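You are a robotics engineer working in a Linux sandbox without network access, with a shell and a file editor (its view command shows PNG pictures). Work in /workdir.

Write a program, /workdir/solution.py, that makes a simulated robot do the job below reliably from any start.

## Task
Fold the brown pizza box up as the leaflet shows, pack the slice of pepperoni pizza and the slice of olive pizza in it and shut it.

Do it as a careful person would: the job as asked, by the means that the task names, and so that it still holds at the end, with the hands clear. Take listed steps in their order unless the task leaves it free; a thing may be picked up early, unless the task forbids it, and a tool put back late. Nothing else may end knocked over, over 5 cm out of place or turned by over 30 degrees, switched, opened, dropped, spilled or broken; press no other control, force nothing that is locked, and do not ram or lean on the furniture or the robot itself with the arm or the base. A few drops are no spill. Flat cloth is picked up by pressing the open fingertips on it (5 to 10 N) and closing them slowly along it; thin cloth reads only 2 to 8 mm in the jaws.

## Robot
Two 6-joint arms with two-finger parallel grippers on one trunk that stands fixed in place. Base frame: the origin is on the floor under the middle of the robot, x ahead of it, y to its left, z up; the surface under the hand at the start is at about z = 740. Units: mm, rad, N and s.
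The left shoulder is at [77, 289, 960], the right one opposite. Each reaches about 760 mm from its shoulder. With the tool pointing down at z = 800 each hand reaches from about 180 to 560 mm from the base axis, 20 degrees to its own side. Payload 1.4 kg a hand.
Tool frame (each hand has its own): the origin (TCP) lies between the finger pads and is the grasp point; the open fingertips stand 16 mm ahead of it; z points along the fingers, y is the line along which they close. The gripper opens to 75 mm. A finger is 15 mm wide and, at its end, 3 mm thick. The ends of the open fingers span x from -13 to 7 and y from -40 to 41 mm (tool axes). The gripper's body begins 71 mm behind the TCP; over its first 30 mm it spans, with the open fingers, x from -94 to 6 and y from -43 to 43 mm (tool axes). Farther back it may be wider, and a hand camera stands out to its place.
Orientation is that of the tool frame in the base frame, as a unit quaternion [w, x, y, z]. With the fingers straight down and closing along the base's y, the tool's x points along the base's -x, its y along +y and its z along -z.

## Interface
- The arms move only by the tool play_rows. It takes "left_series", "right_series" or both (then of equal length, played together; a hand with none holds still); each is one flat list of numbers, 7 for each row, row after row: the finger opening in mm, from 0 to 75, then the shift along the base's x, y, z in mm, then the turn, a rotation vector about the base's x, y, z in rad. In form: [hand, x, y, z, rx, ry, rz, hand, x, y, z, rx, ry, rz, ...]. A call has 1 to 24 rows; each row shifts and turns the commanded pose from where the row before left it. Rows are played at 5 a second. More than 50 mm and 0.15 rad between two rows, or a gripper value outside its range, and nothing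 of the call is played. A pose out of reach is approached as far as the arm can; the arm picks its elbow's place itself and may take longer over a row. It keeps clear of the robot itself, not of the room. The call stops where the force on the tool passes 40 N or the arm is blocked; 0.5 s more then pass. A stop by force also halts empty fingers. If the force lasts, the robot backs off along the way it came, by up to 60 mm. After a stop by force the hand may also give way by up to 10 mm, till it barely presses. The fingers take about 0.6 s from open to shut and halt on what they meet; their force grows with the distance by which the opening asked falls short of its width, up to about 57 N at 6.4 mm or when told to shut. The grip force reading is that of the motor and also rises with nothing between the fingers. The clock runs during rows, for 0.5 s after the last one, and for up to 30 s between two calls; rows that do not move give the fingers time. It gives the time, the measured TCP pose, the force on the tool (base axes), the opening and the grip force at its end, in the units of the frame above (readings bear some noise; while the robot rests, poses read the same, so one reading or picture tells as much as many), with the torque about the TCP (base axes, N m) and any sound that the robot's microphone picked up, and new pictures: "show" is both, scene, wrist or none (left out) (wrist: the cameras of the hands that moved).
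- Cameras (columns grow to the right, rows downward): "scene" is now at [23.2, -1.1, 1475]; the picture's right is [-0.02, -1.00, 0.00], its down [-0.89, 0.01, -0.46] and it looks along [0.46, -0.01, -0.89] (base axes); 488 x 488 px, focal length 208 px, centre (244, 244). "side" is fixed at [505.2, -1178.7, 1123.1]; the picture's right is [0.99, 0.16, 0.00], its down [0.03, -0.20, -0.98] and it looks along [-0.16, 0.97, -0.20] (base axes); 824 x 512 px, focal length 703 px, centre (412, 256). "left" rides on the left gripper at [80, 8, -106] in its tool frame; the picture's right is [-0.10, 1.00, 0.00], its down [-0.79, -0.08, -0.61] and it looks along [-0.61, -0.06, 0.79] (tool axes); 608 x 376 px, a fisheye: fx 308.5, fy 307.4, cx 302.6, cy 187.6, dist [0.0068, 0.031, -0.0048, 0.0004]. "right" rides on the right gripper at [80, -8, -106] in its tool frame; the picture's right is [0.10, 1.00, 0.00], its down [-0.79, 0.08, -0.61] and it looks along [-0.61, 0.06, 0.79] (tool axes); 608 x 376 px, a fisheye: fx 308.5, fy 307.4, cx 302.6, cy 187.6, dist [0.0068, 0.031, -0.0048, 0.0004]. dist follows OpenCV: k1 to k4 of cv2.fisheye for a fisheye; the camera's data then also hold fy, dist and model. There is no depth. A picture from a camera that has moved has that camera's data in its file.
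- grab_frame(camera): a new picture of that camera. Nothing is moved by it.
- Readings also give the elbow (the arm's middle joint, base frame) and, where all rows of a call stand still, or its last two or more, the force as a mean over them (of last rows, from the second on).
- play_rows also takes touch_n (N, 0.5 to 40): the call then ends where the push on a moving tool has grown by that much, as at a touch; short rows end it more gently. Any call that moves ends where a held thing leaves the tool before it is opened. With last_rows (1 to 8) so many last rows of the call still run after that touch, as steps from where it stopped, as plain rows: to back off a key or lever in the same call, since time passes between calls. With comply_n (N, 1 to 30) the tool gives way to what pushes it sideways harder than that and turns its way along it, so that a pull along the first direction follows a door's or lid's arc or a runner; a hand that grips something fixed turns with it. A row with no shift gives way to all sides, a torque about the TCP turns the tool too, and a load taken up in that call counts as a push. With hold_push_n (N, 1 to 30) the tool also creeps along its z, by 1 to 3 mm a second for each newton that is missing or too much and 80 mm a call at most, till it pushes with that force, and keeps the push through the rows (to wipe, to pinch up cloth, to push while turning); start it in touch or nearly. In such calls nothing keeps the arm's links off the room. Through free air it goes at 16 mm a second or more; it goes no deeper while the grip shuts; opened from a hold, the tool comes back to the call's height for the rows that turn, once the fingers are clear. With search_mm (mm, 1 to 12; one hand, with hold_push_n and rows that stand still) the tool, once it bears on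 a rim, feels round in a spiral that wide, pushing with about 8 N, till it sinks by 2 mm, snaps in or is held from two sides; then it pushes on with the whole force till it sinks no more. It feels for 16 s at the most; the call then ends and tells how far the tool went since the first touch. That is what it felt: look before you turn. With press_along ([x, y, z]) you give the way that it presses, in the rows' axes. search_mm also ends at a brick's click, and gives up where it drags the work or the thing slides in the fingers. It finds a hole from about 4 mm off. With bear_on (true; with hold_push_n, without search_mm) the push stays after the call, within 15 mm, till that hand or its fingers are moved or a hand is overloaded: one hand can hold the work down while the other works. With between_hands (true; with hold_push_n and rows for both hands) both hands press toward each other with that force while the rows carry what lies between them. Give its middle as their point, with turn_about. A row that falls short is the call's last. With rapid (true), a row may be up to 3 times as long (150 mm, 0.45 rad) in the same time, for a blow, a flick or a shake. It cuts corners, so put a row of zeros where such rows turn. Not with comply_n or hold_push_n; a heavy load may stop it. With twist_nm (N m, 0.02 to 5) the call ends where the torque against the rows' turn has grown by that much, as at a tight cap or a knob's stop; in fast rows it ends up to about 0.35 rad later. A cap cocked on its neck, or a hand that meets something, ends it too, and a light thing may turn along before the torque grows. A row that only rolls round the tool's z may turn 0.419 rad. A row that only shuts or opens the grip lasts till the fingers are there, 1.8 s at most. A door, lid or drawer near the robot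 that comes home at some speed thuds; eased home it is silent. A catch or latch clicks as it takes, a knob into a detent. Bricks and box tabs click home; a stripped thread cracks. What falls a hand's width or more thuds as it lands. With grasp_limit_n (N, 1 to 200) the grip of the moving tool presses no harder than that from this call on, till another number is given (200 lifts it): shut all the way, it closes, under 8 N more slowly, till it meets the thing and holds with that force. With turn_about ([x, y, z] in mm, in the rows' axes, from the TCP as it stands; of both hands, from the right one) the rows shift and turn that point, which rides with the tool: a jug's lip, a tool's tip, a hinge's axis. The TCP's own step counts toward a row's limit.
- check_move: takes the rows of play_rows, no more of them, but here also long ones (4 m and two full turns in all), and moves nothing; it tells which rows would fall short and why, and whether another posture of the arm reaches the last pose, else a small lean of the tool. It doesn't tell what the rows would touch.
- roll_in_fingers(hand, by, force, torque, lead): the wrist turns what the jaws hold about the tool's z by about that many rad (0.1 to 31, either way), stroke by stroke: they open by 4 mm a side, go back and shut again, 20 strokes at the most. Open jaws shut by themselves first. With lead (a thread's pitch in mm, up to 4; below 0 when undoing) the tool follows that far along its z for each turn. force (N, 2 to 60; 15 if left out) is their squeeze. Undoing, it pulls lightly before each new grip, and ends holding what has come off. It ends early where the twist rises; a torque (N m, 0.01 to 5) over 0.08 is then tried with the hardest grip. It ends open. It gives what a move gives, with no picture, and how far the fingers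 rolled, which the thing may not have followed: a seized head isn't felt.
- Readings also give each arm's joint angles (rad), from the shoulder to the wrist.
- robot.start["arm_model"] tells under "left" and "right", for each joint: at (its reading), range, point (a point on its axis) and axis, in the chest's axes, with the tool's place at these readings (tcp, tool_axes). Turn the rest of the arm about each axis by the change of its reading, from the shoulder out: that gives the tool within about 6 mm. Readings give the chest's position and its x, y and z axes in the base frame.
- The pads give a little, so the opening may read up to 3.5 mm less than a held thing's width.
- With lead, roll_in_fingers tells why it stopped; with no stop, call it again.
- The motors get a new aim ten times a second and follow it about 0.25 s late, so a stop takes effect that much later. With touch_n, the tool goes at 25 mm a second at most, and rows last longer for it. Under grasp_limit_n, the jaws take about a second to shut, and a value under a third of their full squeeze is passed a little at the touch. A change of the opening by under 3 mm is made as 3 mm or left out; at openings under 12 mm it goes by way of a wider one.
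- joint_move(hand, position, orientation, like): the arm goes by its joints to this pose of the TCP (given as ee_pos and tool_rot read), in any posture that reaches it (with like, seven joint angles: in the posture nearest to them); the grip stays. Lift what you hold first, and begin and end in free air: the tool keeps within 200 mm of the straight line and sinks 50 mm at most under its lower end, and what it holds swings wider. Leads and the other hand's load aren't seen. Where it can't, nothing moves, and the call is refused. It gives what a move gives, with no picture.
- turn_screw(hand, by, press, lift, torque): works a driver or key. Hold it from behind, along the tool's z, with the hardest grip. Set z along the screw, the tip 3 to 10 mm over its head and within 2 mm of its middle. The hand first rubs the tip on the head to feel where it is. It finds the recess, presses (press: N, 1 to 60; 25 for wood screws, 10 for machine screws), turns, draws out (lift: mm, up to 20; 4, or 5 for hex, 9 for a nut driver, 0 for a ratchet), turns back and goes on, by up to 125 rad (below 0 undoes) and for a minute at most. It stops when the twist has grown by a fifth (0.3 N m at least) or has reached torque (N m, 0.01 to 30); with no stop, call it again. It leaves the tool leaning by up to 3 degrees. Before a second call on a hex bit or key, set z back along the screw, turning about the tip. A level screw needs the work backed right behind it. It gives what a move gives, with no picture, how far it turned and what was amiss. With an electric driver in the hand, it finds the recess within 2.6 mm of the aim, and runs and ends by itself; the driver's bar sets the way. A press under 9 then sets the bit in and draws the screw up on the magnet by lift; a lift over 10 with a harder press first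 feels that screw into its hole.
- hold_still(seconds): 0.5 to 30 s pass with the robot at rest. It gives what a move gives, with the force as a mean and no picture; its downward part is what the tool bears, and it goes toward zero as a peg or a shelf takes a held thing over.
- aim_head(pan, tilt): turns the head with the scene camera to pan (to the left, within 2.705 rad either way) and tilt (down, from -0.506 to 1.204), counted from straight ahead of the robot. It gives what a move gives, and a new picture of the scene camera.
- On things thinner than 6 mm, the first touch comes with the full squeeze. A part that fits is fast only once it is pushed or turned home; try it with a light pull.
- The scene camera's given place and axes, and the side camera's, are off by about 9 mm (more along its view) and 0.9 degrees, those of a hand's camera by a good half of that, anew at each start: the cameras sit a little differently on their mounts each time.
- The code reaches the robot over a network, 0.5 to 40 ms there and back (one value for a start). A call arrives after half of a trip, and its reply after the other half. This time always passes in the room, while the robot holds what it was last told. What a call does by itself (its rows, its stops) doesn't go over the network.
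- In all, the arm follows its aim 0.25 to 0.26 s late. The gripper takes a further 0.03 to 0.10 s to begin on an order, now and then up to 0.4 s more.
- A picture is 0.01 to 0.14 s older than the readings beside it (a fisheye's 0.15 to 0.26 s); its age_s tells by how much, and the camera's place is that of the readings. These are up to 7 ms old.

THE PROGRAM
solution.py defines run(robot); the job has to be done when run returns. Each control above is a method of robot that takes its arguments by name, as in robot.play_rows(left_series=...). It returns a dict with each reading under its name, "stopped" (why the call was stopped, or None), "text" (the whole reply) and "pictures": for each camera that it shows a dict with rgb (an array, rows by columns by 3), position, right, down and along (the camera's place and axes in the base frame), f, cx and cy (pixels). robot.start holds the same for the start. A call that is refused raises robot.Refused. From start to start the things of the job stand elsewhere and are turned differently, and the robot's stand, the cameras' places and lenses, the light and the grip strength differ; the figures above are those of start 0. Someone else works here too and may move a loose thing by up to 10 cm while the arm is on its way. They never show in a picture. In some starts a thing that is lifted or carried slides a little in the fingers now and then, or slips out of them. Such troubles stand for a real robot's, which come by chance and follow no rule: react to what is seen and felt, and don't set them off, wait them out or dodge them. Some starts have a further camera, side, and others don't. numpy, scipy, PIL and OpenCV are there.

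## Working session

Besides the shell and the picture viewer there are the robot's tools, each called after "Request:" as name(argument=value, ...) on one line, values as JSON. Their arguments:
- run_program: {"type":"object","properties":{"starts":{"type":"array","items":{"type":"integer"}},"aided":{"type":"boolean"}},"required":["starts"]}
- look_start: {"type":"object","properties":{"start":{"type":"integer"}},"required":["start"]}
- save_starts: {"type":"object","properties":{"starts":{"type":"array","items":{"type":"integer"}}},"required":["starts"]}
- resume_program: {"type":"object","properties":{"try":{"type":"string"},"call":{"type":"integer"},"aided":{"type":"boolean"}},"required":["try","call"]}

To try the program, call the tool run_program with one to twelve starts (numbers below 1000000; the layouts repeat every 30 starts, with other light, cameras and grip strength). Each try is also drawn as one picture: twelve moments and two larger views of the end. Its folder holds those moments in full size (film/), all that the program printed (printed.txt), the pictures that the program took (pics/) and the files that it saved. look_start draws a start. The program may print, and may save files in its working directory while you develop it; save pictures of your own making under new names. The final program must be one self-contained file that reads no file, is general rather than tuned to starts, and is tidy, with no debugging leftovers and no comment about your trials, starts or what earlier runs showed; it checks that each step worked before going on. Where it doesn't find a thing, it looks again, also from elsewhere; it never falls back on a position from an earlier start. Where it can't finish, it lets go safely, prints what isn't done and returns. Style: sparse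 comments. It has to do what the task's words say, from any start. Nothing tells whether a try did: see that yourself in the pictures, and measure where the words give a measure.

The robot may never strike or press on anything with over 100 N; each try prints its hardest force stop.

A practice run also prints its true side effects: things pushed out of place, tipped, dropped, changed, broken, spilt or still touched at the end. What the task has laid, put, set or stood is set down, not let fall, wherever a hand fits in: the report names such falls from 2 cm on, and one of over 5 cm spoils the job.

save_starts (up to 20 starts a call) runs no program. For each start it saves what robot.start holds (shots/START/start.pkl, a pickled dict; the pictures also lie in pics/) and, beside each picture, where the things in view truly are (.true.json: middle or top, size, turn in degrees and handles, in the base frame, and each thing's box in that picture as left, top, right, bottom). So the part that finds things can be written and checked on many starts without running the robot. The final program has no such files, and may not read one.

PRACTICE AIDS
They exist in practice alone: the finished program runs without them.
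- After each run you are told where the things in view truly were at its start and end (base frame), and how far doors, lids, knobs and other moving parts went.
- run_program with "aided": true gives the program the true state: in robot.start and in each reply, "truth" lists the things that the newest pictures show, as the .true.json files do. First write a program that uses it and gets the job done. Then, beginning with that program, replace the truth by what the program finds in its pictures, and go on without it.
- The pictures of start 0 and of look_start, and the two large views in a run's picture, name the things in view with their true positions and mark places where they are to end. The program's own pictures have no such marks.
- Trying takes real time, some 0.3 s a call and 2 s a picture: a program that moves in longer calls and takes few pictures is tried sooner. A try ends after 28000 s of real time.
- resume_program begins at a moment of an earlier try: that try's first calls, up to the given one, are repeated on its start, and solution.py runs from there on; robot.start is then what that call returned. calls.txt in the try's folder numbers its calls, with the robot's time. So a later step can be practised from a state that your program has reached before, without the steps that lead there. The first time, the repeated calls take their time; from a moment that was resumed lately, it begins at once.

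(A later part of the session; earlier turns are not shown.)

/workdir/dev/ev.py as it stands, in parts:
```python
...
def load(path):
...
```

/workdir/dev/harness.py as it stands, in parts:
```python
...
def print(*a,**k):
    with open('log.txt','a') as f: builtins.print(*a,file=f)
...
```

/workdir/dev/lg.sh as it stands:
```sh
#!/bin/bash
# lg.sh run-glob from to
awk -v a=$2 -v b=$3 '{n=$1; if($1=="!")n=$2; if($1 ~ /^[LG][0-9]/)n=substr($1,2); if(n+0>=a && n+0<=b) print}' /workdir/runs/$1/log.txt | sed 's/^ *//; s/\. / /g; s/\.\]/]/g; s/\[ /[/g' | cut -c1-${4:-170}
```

View /workdir/dev/o.png

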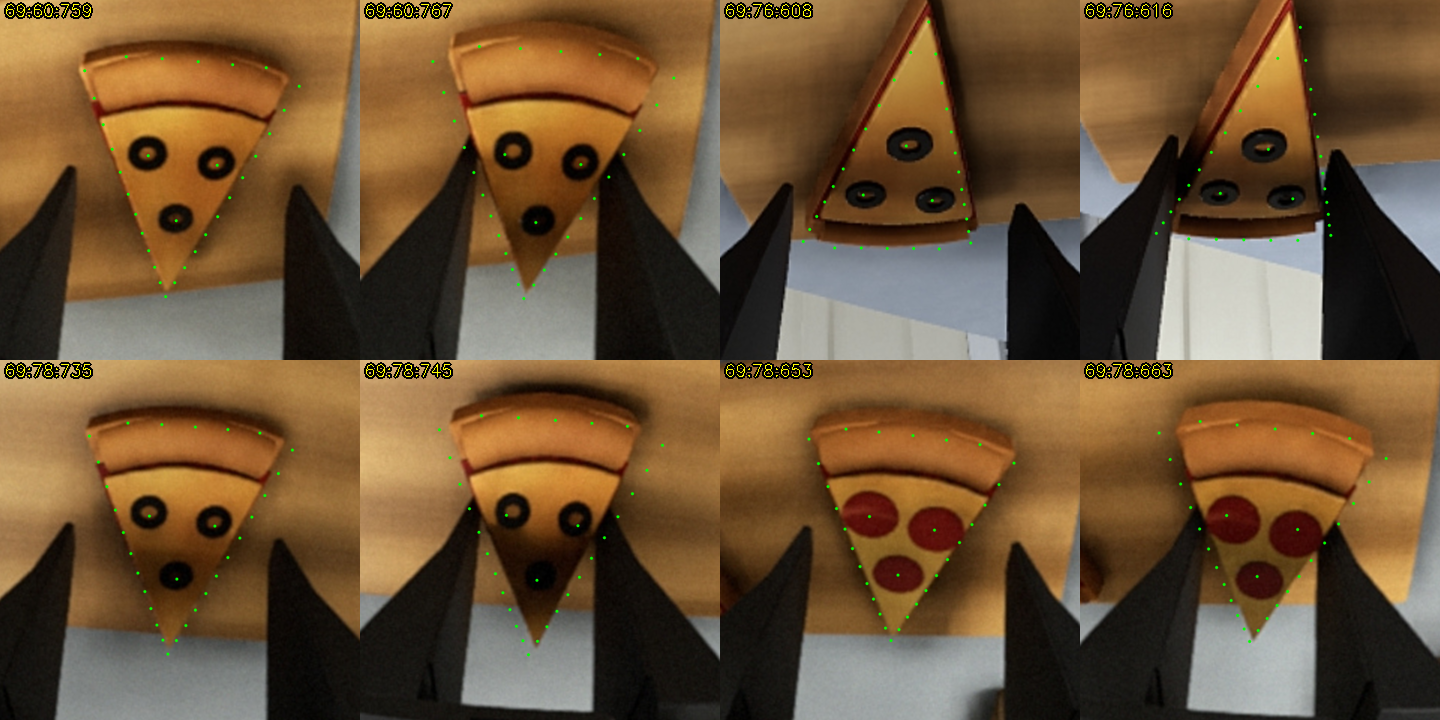

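```bash
cd /workdir && dev/lg.sh 069_start66 762 790 150 | sed 's/ [0-9]* [0-9]* 74[0-9] [-0-9.]* [0-9]*$//'; grep "^  S" runs/069_start66/log.txt | awk '{n=substr($1,2)} n>780 && n<900' | awk 'NR%2==0' | sed 's/  */ /g' | head -20; echo; awk '/^STEP 4/{f=1} f' runs/069_start75/log.txt | grep "plan\|carry [lr]\|^  L\|fold_ear.*fe-=" | sed 's/  */ /g' | cut -c1-170
```

```text
G762 olive 0.88 rise 0.9 floor 12 moved [-0.3 -0.8 -0.3] err [0.9 -2.9 -1.7] 12.0 0
763 take:2351 r[-5 -218 17] lag[0.9 -0.2 -1 ] w64.1 g0.1 F[-0 0 1] | 
764 clench:1167 r[-6 -218 14] lag[1.5 0 1.9] w39.6 g5.3 F[-0 -0 1] | 
765 clench:1167 r[-6 -218 14] lag[1.5 0 1.9] w39.6 g5.1 F[-1 -0 1] | 
766 clench:1167 r[-4 -218 19] lag[-0.5 -0.4 0.1] w39.6 g5.1 F[-0 -0 -2] | 
767 check_hold:2319 r[-4 -218 35] lag[-0.4 0 0.8] w39.6 g5.2 F[0 -0 -0] | 
768 sight:2313 r[-4 -218 35] lag[-0.2 0.1 0.8] w39.6 g4.8 F[-0 -0 -2] | 
G769 olive 0.66 rise -11.5 floor 31 moved [2  -7.7 -0.5] err [8.2 -1.3 -1.6] 33.0 0
770 serve:2332 r[-9 -220 90] lag[-3.2 1.9 -1.5] w39.6 g4.9 F[-0 -1 -1] | 
! 771 stopped in row 21 (right hand): the held thing left the tool; the commanded pose is now the measured one
771 serve:2332 r[-23 -22 92] lag[-1.5 2.5 -1.2] w28.4 g0.0 F[-2 -2 -1] | 
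! 773 FAILED stopped in row 21 (right hand): the held thing lef pack:2308 serve:2332 visit:1183 play:1120
774 park:1189 r[-247 -568 231] lag[-29.1 -4.1 0.8] w0.0 g19.0 F[1 -1 1] | 
775 park:1189 r[-277 -568 232] lag[0.7 -4.8 -0.5] w0.0 g18.9 F[1 -1 0] | 
776 inspect:1850 l[1 20 133] lag[-0.2 -1.3 -1.7] w74.9 g0.1 F[-1 1 -1] | 
777 inspect:1851 l[2 19 133] lag[-1.2 -0.4 -2.1] w74.9 g0.2 F[-1 1 -0] | 
L778 l ok0.46 e[0.6 -3.2 -0.2] 
779 park:1189 l[-86 348 230] lag[2 -1.4 -0.6] w74.9 g0.2 F[1 1 0] | 
780 find_slices:2278 r[-14 -295 161] lag[-2.9 -2.5 0.1] w74.9 g0.1 F[-2 1 -1] | 
781 spot_slices:2259 r[-14 -295 161] lag[-2.9 -2.5 0.1] w74.9 g0.1 F[-2 -0 -0] | 
783 park:1189 r[-273 -572 237] lag[1.2 -2.3 -5 ] w74.9 g0.0 F[1 -1 1] | 
784 find_slices:2278 l[-4 33 160] lag[4.7 -0.4 1.8] w74.9 g0.1 F[-2 1 -0] | 
785 spot_slices:2259 l[-2 32 160] lag[3.4 0.2 1.2] w74.9 g0.1 F[-2 1 -1] | 
787 park:1189 l[-86 350 229] lag[1.7 -3 -0.1] w74.9 g0.1 F[1 -0 -0] | 
788 find_slices:2278 r[9 -231 164] lag[-2.9 -3.2 -2.7] w74.9 g0.0 F[-3 -0 -1] | 
789 spot_slices:2259 r[12 -231 165] lag[-5.4 -3.4 -3.9] w74.9 g0.0 F[-3 -1 -1] | 
 S782 pepperoni [ 438.6 -179.5 -95. ] 0.92 [ 0.6 -3.4 -0.4]
 S782 olive [ 437.8 -180.8 -95.2] 0.57 [ 52.5 -322.5 -163.5]
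 S786 olive [277.2 219.6 5.5] 0.33 [-108.1 77.9 -62.8]
 S790 olive [ 394. 93.7 -166.9] 0.37 [ 8.7 -48. 124.8]
 S793 olive [ 437.4 -177.3 -96.1] 0.59 [ 52.1 -318.9 -164.4]
 S796 olive [ 406.7 98. -103.5] 0.39 [ 21.4 -43.6 -171.8]
 S800 olive [607.7 182.4 23.5] 0.33 [222.4 40.8 -44.8]
 S805 olive [ 440.5 -177.5 -92.9] 0.53 [ 55.2 -319.1 -161.2]
 S810 olive [303.8 86.5 165.6] 0.35 [-81.5 -55.1 97.3]
 S815 olive [ 420.1 -164.9 -99.3] 0.43 [ 34.8 -306.5 -167.6]
 S820 olive [ 433.4 -177.8 -94.4] 0.58 [ 48.1 -319.4 -162.7]
 S824 olive [ 448.9 -193.5 19.5] 0.53 [ 63.6 -335.2 -48.9]
 S829 olive [290.8 215.8 107.8] 0.35 [-94.5 74.1 39.5]
 S836 pepperoni [ 438.7 -179.3 -95.3] 0.92 [ 0.7 -3.3 -0.6]
 S836 olive [ 438. -180.4 -93.9] 0.57 [ 52.7 -322.1 -162.2]
 S840 olive [377.5 124.8 -2.8] 0.33 [ -7.8 -16.8 -71.2]
 S844 olive [ 393.5 94.1 -169. ] 0.36 [ 8.2 -47.5 122.7]
 S847 olive [ 437.5 -176.5 -95.1] 0.59 [ 52.2 -318.2 -163.4]
 S850 olive [ 407.3 98.9 -102.9] 0.40 [ 22. -42.8 -171.2]
 S854 olive [485.6 142.8 16.8] 0.32 [100.3 1.2 -51.5]

 carry l ('side', 1) [301.4 235. -6.1] [363.2 269.8 8.6]
 L239 l ok0.74 e[-1. -0.5 0.1] 
 L247 l ok0.72 e[ 0.3 -0.4 0.5] 
 plan [363.6 268.5 8.7] r:Sweeperhea90.0,twi0.0,lea[ 0 -32],cos13.0 l:Pressercos5.0 9s
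 L254 r ok0.51 e[-1. 1.8 -0.2] s-=70+0 fe-=-0-0 
 258 fold_ear:2086 r[-89. -45. 13.] lag[10.6 1.4 3.8] w0.0 g41.6 F[-0. -1. 1.] | s-=67 fe-=39 368 263 742 7.0 0
 259 fold_ear:2089 r[ -54. -110. 21.] lag[4.9 7.9 6.1] w0.0 g41.9 F[ 1. 2. -2.] | fe-=35 368 263 742 7.0 0
 L263 r ok0.69 e[-1. 1.5 0.2] s-=67-0 fe-=35+0 
 plan [362.2 270.3 8.5] r:Sweeperhea90.0,twi0.0,lea[ 0 -32],cos13.0 l:Pressercos3.0 1s
 L271 r ok0.51 e[-1.1 1.9 -0.2] s-=67+0 fe-=35+0 
 274 fold_ear:2086 r[-89. -44. 14.] lag[ 9.4 -0.4 3.5] w0.0 g35.1 F[-1. -1. 0.] | s-=65 fe-=42 368 263 741 7.0 0
 275 fold_ear:2089 r[ -52. -102. 27.] lag[ 0.8 -1. 2. ] w0.0 g35.1 F[ 1. 2. -1.] | fe-=36 368 263 741 7.0 0
 L279 r ok0.69 e[-1. 0.9 0.2] s-=65-0 fe-=36+0 
 plan [362.2 269.8 8.5] r:Sweeperhea90.0,twi0.0,lea[ 0 -32],cos13.0 l:Pressercos3.0 1s
 L287 r ok0.55 e[-1.8 1.9 -0.1] s-=65-0 fe-=36+0 
 292 fold_ear:2086 r[-90. -45. 14.] lag[9.9 0.5 3.8] w0.0 g41.6 F[-1. -2. 1.] | s-=63 fe-=43 368 263 741 7.0 0
 293 fold_ear:2089 r[ -59. -111. 24.] lag[7.2 8.1 6.3] w0.0 g41.9 F[ 1. 1. -2.] | fe-=35 368 263 741 7.0 0
 L297 r ok0.68 e[-1.5 0.9 0.3] s-=63-0 fe-=35+0 
 plan [361.7 269.7 8.5] r:Sweeperhea90.0,twi0.0,lea[ 0 -32],cos13.0 l:Pressercos3.0 1s
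 L305 r ok0.49 e[-1.3 2. -0.2] s-=63-1 fe-=35+0 
 309 fold_ear:2086 r[-90. -45. 16.] lag[9.8 0.7 2.3] w0.0 g35.9 F[-2. -2. 1.] | fe-=43 368 263 741 7.0 0
 310 fold_ear:2089 r[ -61. -110. 27.] lag[7.7 7.8 5.4] w0.0 g35.5 F[ 1. 1. -1.] | fe-=35 368 263 741 7.0 0
 L314 r ok0.69 e[-1.7 1.3 0.3] s-=62-1 fe-=35+0 
 plan [361.5 270.1 8.6] r:Sweeperhea90.0,twi0.0,lea[ 0 -32],cos13.0 l:Pressercos3.0 1s
 L322 r ok0.60 e[-1.9 2. -0.2] s-=62-0 fe-=35+1 
 327 fold_ear:2086 r[-89. -44. 16.] lag[ 8.6 -0.1 2.2] w0.0 g41.9 F[-1. -2. 1.] | fe-=44 368 263 741 7.0 0
 328 fold_ear:2089 r[ -56. -109. 27.] lag[2.4 6.6 5.7] w0.0 g41.6 F[2. 3. 1.] | fe-=33 368 263 741 7.0 0
 L332 r ok0.69 e[-1.3 0.8 0.2] s-=62-0 fe-=33+1 
 plan [361.7 269.6 8.5] r:Sweeperhea90.0,twi0.0,lea[ 0 -32],cos13.0 l:Pressercos5.0 1s
 L340 r ok0.49 e[-2.8 1.8 -0.2] s-=62+0 fe-=33+1 
 345 fold_ear:2086 r[-90. -48. 16.] lag[8.9 3.4 2. ] w0.0 g41.2 F[-1. -2. 0.] | s-=61 fe-=45 368 263 742 7.0 0
 346 fold_ear:2089 r[ -57. -108. 29.] lag[2.9 5.7 3.4] w0.0 g41.5 F[ 2. 1. -0.] | fe-=36 368 263 742 7.0 0
 L350 r ok0.68 e[-2.2 0.9 0.3] s-=61-0 fe-=36+1 
```

```bash
cd /workdir && rm -f dev/o.png && python3 - <<'E'
import cv2,numpy as np,pickle,glob
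ims=[cv2.imread(glob.glob(f'runs/069_start{s}/v/{n:04d}_*.jpg')[0]) for s,n in ((66,786),(66,800),(75,254),(75,263))]
cv2.imwrite('dev/o.png',np.vstack([np.hstack(ims[:2]),np.hstack(ims[2:])]))
r=pickle.load(open('runs/069_start66/v/0786.pkl','rb'))
for k,t in r['T'].items(): print(k,{a:b for a,b in t.items() if a in('centre','yaw','tilt','size')})
E
dev/lg.sh 069_start75 251 262 170
```

```text
brown pizza box {'centre': [391.0, 146.0, 741.0], 'size': [173.0, 183.0, 3.0], 'yaw': 12.0, 'tilt': 0}
slice of pepperoni pizza {'centre': [453.0, -179.0, 761.0], 'size': [65.0, 99.0, 18.0], 'yaw': -95.0, 'tilt': 0}
slice of olive pizza {'centre': [402.0, 139.0, 752.0], 'size': [65.0, 99.0, 18.0], 'yaw': 68.0, 'tilt': 180}
251 hold_down:2067 l[55 169 0] lag[5.2 0.7 1.8] w0.0 g38.6 F[1 -1 24] |  368 263 742 7.0 0
252 fold_ear:2076 r[-121 -135 92] lag[2.6 0.8 0.2] w74.5 g0.0 F[1 0 1] |  368 263 742 7.0 0
253 fold_ear:2077 r[-121 -135 91] lag[2.8 0.5 0.8] w74.5 g0.0 F[-0 0 1] |  368 263 742 7.0 0
L254 r ok0.51 e[-1   1.8 -0.2] s-=70+0 fe-=-0-0 
255 clench:1167 r[-122 -133 76] lag[1.1 1.2 1.6] w0.0 g41.1 F[0 0 1] |  368 263 742 7.0 0
256 fold_ear:2082 r[-114 -137 4] lag[3.3 4.2 3.3] w0.0 g41.9 F[-2 -3 4] |  368 263 742 7.0 0
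257 fold_ear:2082 r[-112 -133 6] lag[1.2 1 1.5] w0.0 g41.7 F[-1 -0 1] |  368 263 742 7.0 0
258 fold_ear:2086 r[-89 -45 13] lag[10.6 1.4 3.8] w0.0 g41.6 F[-0 -1 1] | s-=67 fe-=39 368 263 742 7.0 0
259 fold_ear:2089 r[-54 -110 21] lag[4.9 7.9 6.1] w0.0 g41.9 F[1 2 -2] | fe-=35 368 263 742 7.0 0
260 park:1189 l[-109 228 232] lag[5.3 -2.2 0.9] w0.0 g38.6 F[1 1 1] r[-48 -105 100] lag[-1.5 2.9 -1 ] w0.0 g41.4 F[-0 0 -2] |  368 263 742 7.0 0
261 inspect:1850 r[-88 -124 122] lag[-0.1 -7.6 -1.5] w74.9 g0.2 F[-1 -3 -0] |  368 263 742 7.0 0
262 inspect:1851 r[-88 -130 121] lag[0.1 -1.2 -0.5] w74.9 g0.0 F[-1 -2 -0] |  368 263 742 7.0 0
```

View /workdir/dev/o.png

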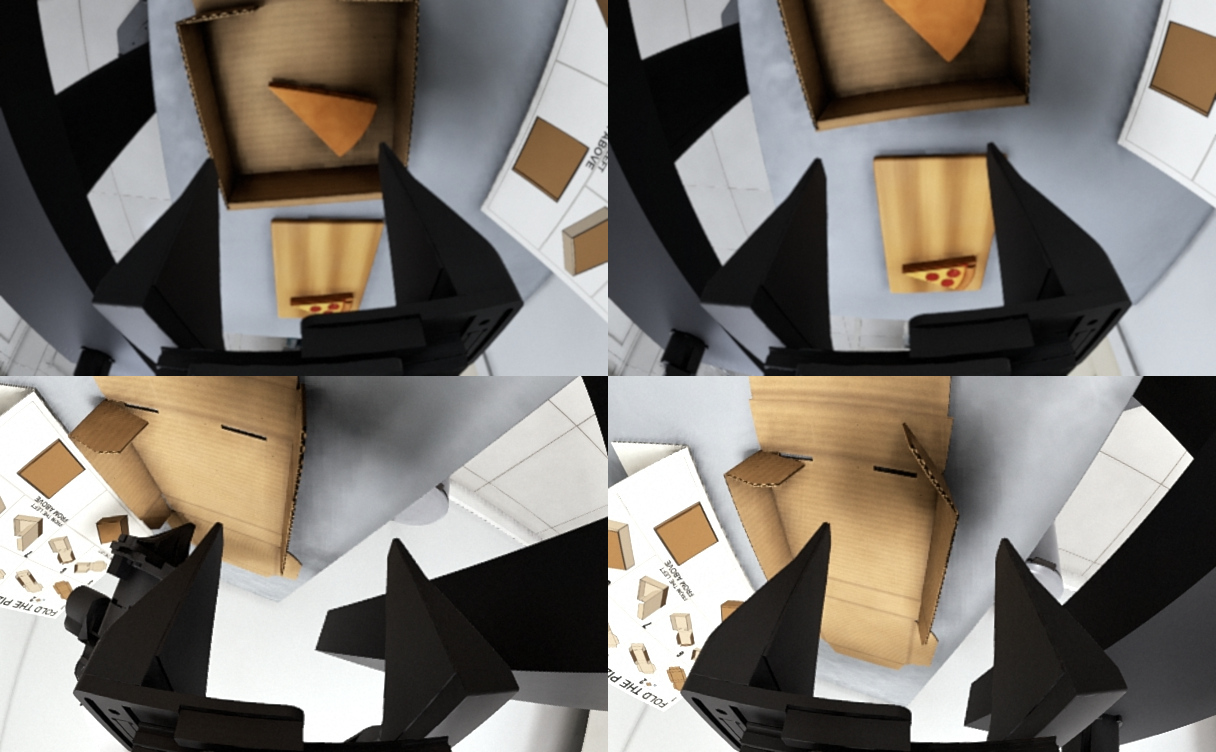

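```bash
cd /workdir && ls && wc -l src/*.py
```

```text
dev
exp
old
pics
runs
shots
solution.py
src
start0
   275 src/a_geo.py
   155 src/b_arm.py
   188 src/c_find.py
   391 src/c_track.py
   189 src/d_rig.py
   402 src/e_moves.py
   144 src/f_plan.py
   804 src/g_job.py
    12 src/z_run.py
  2560 total
```

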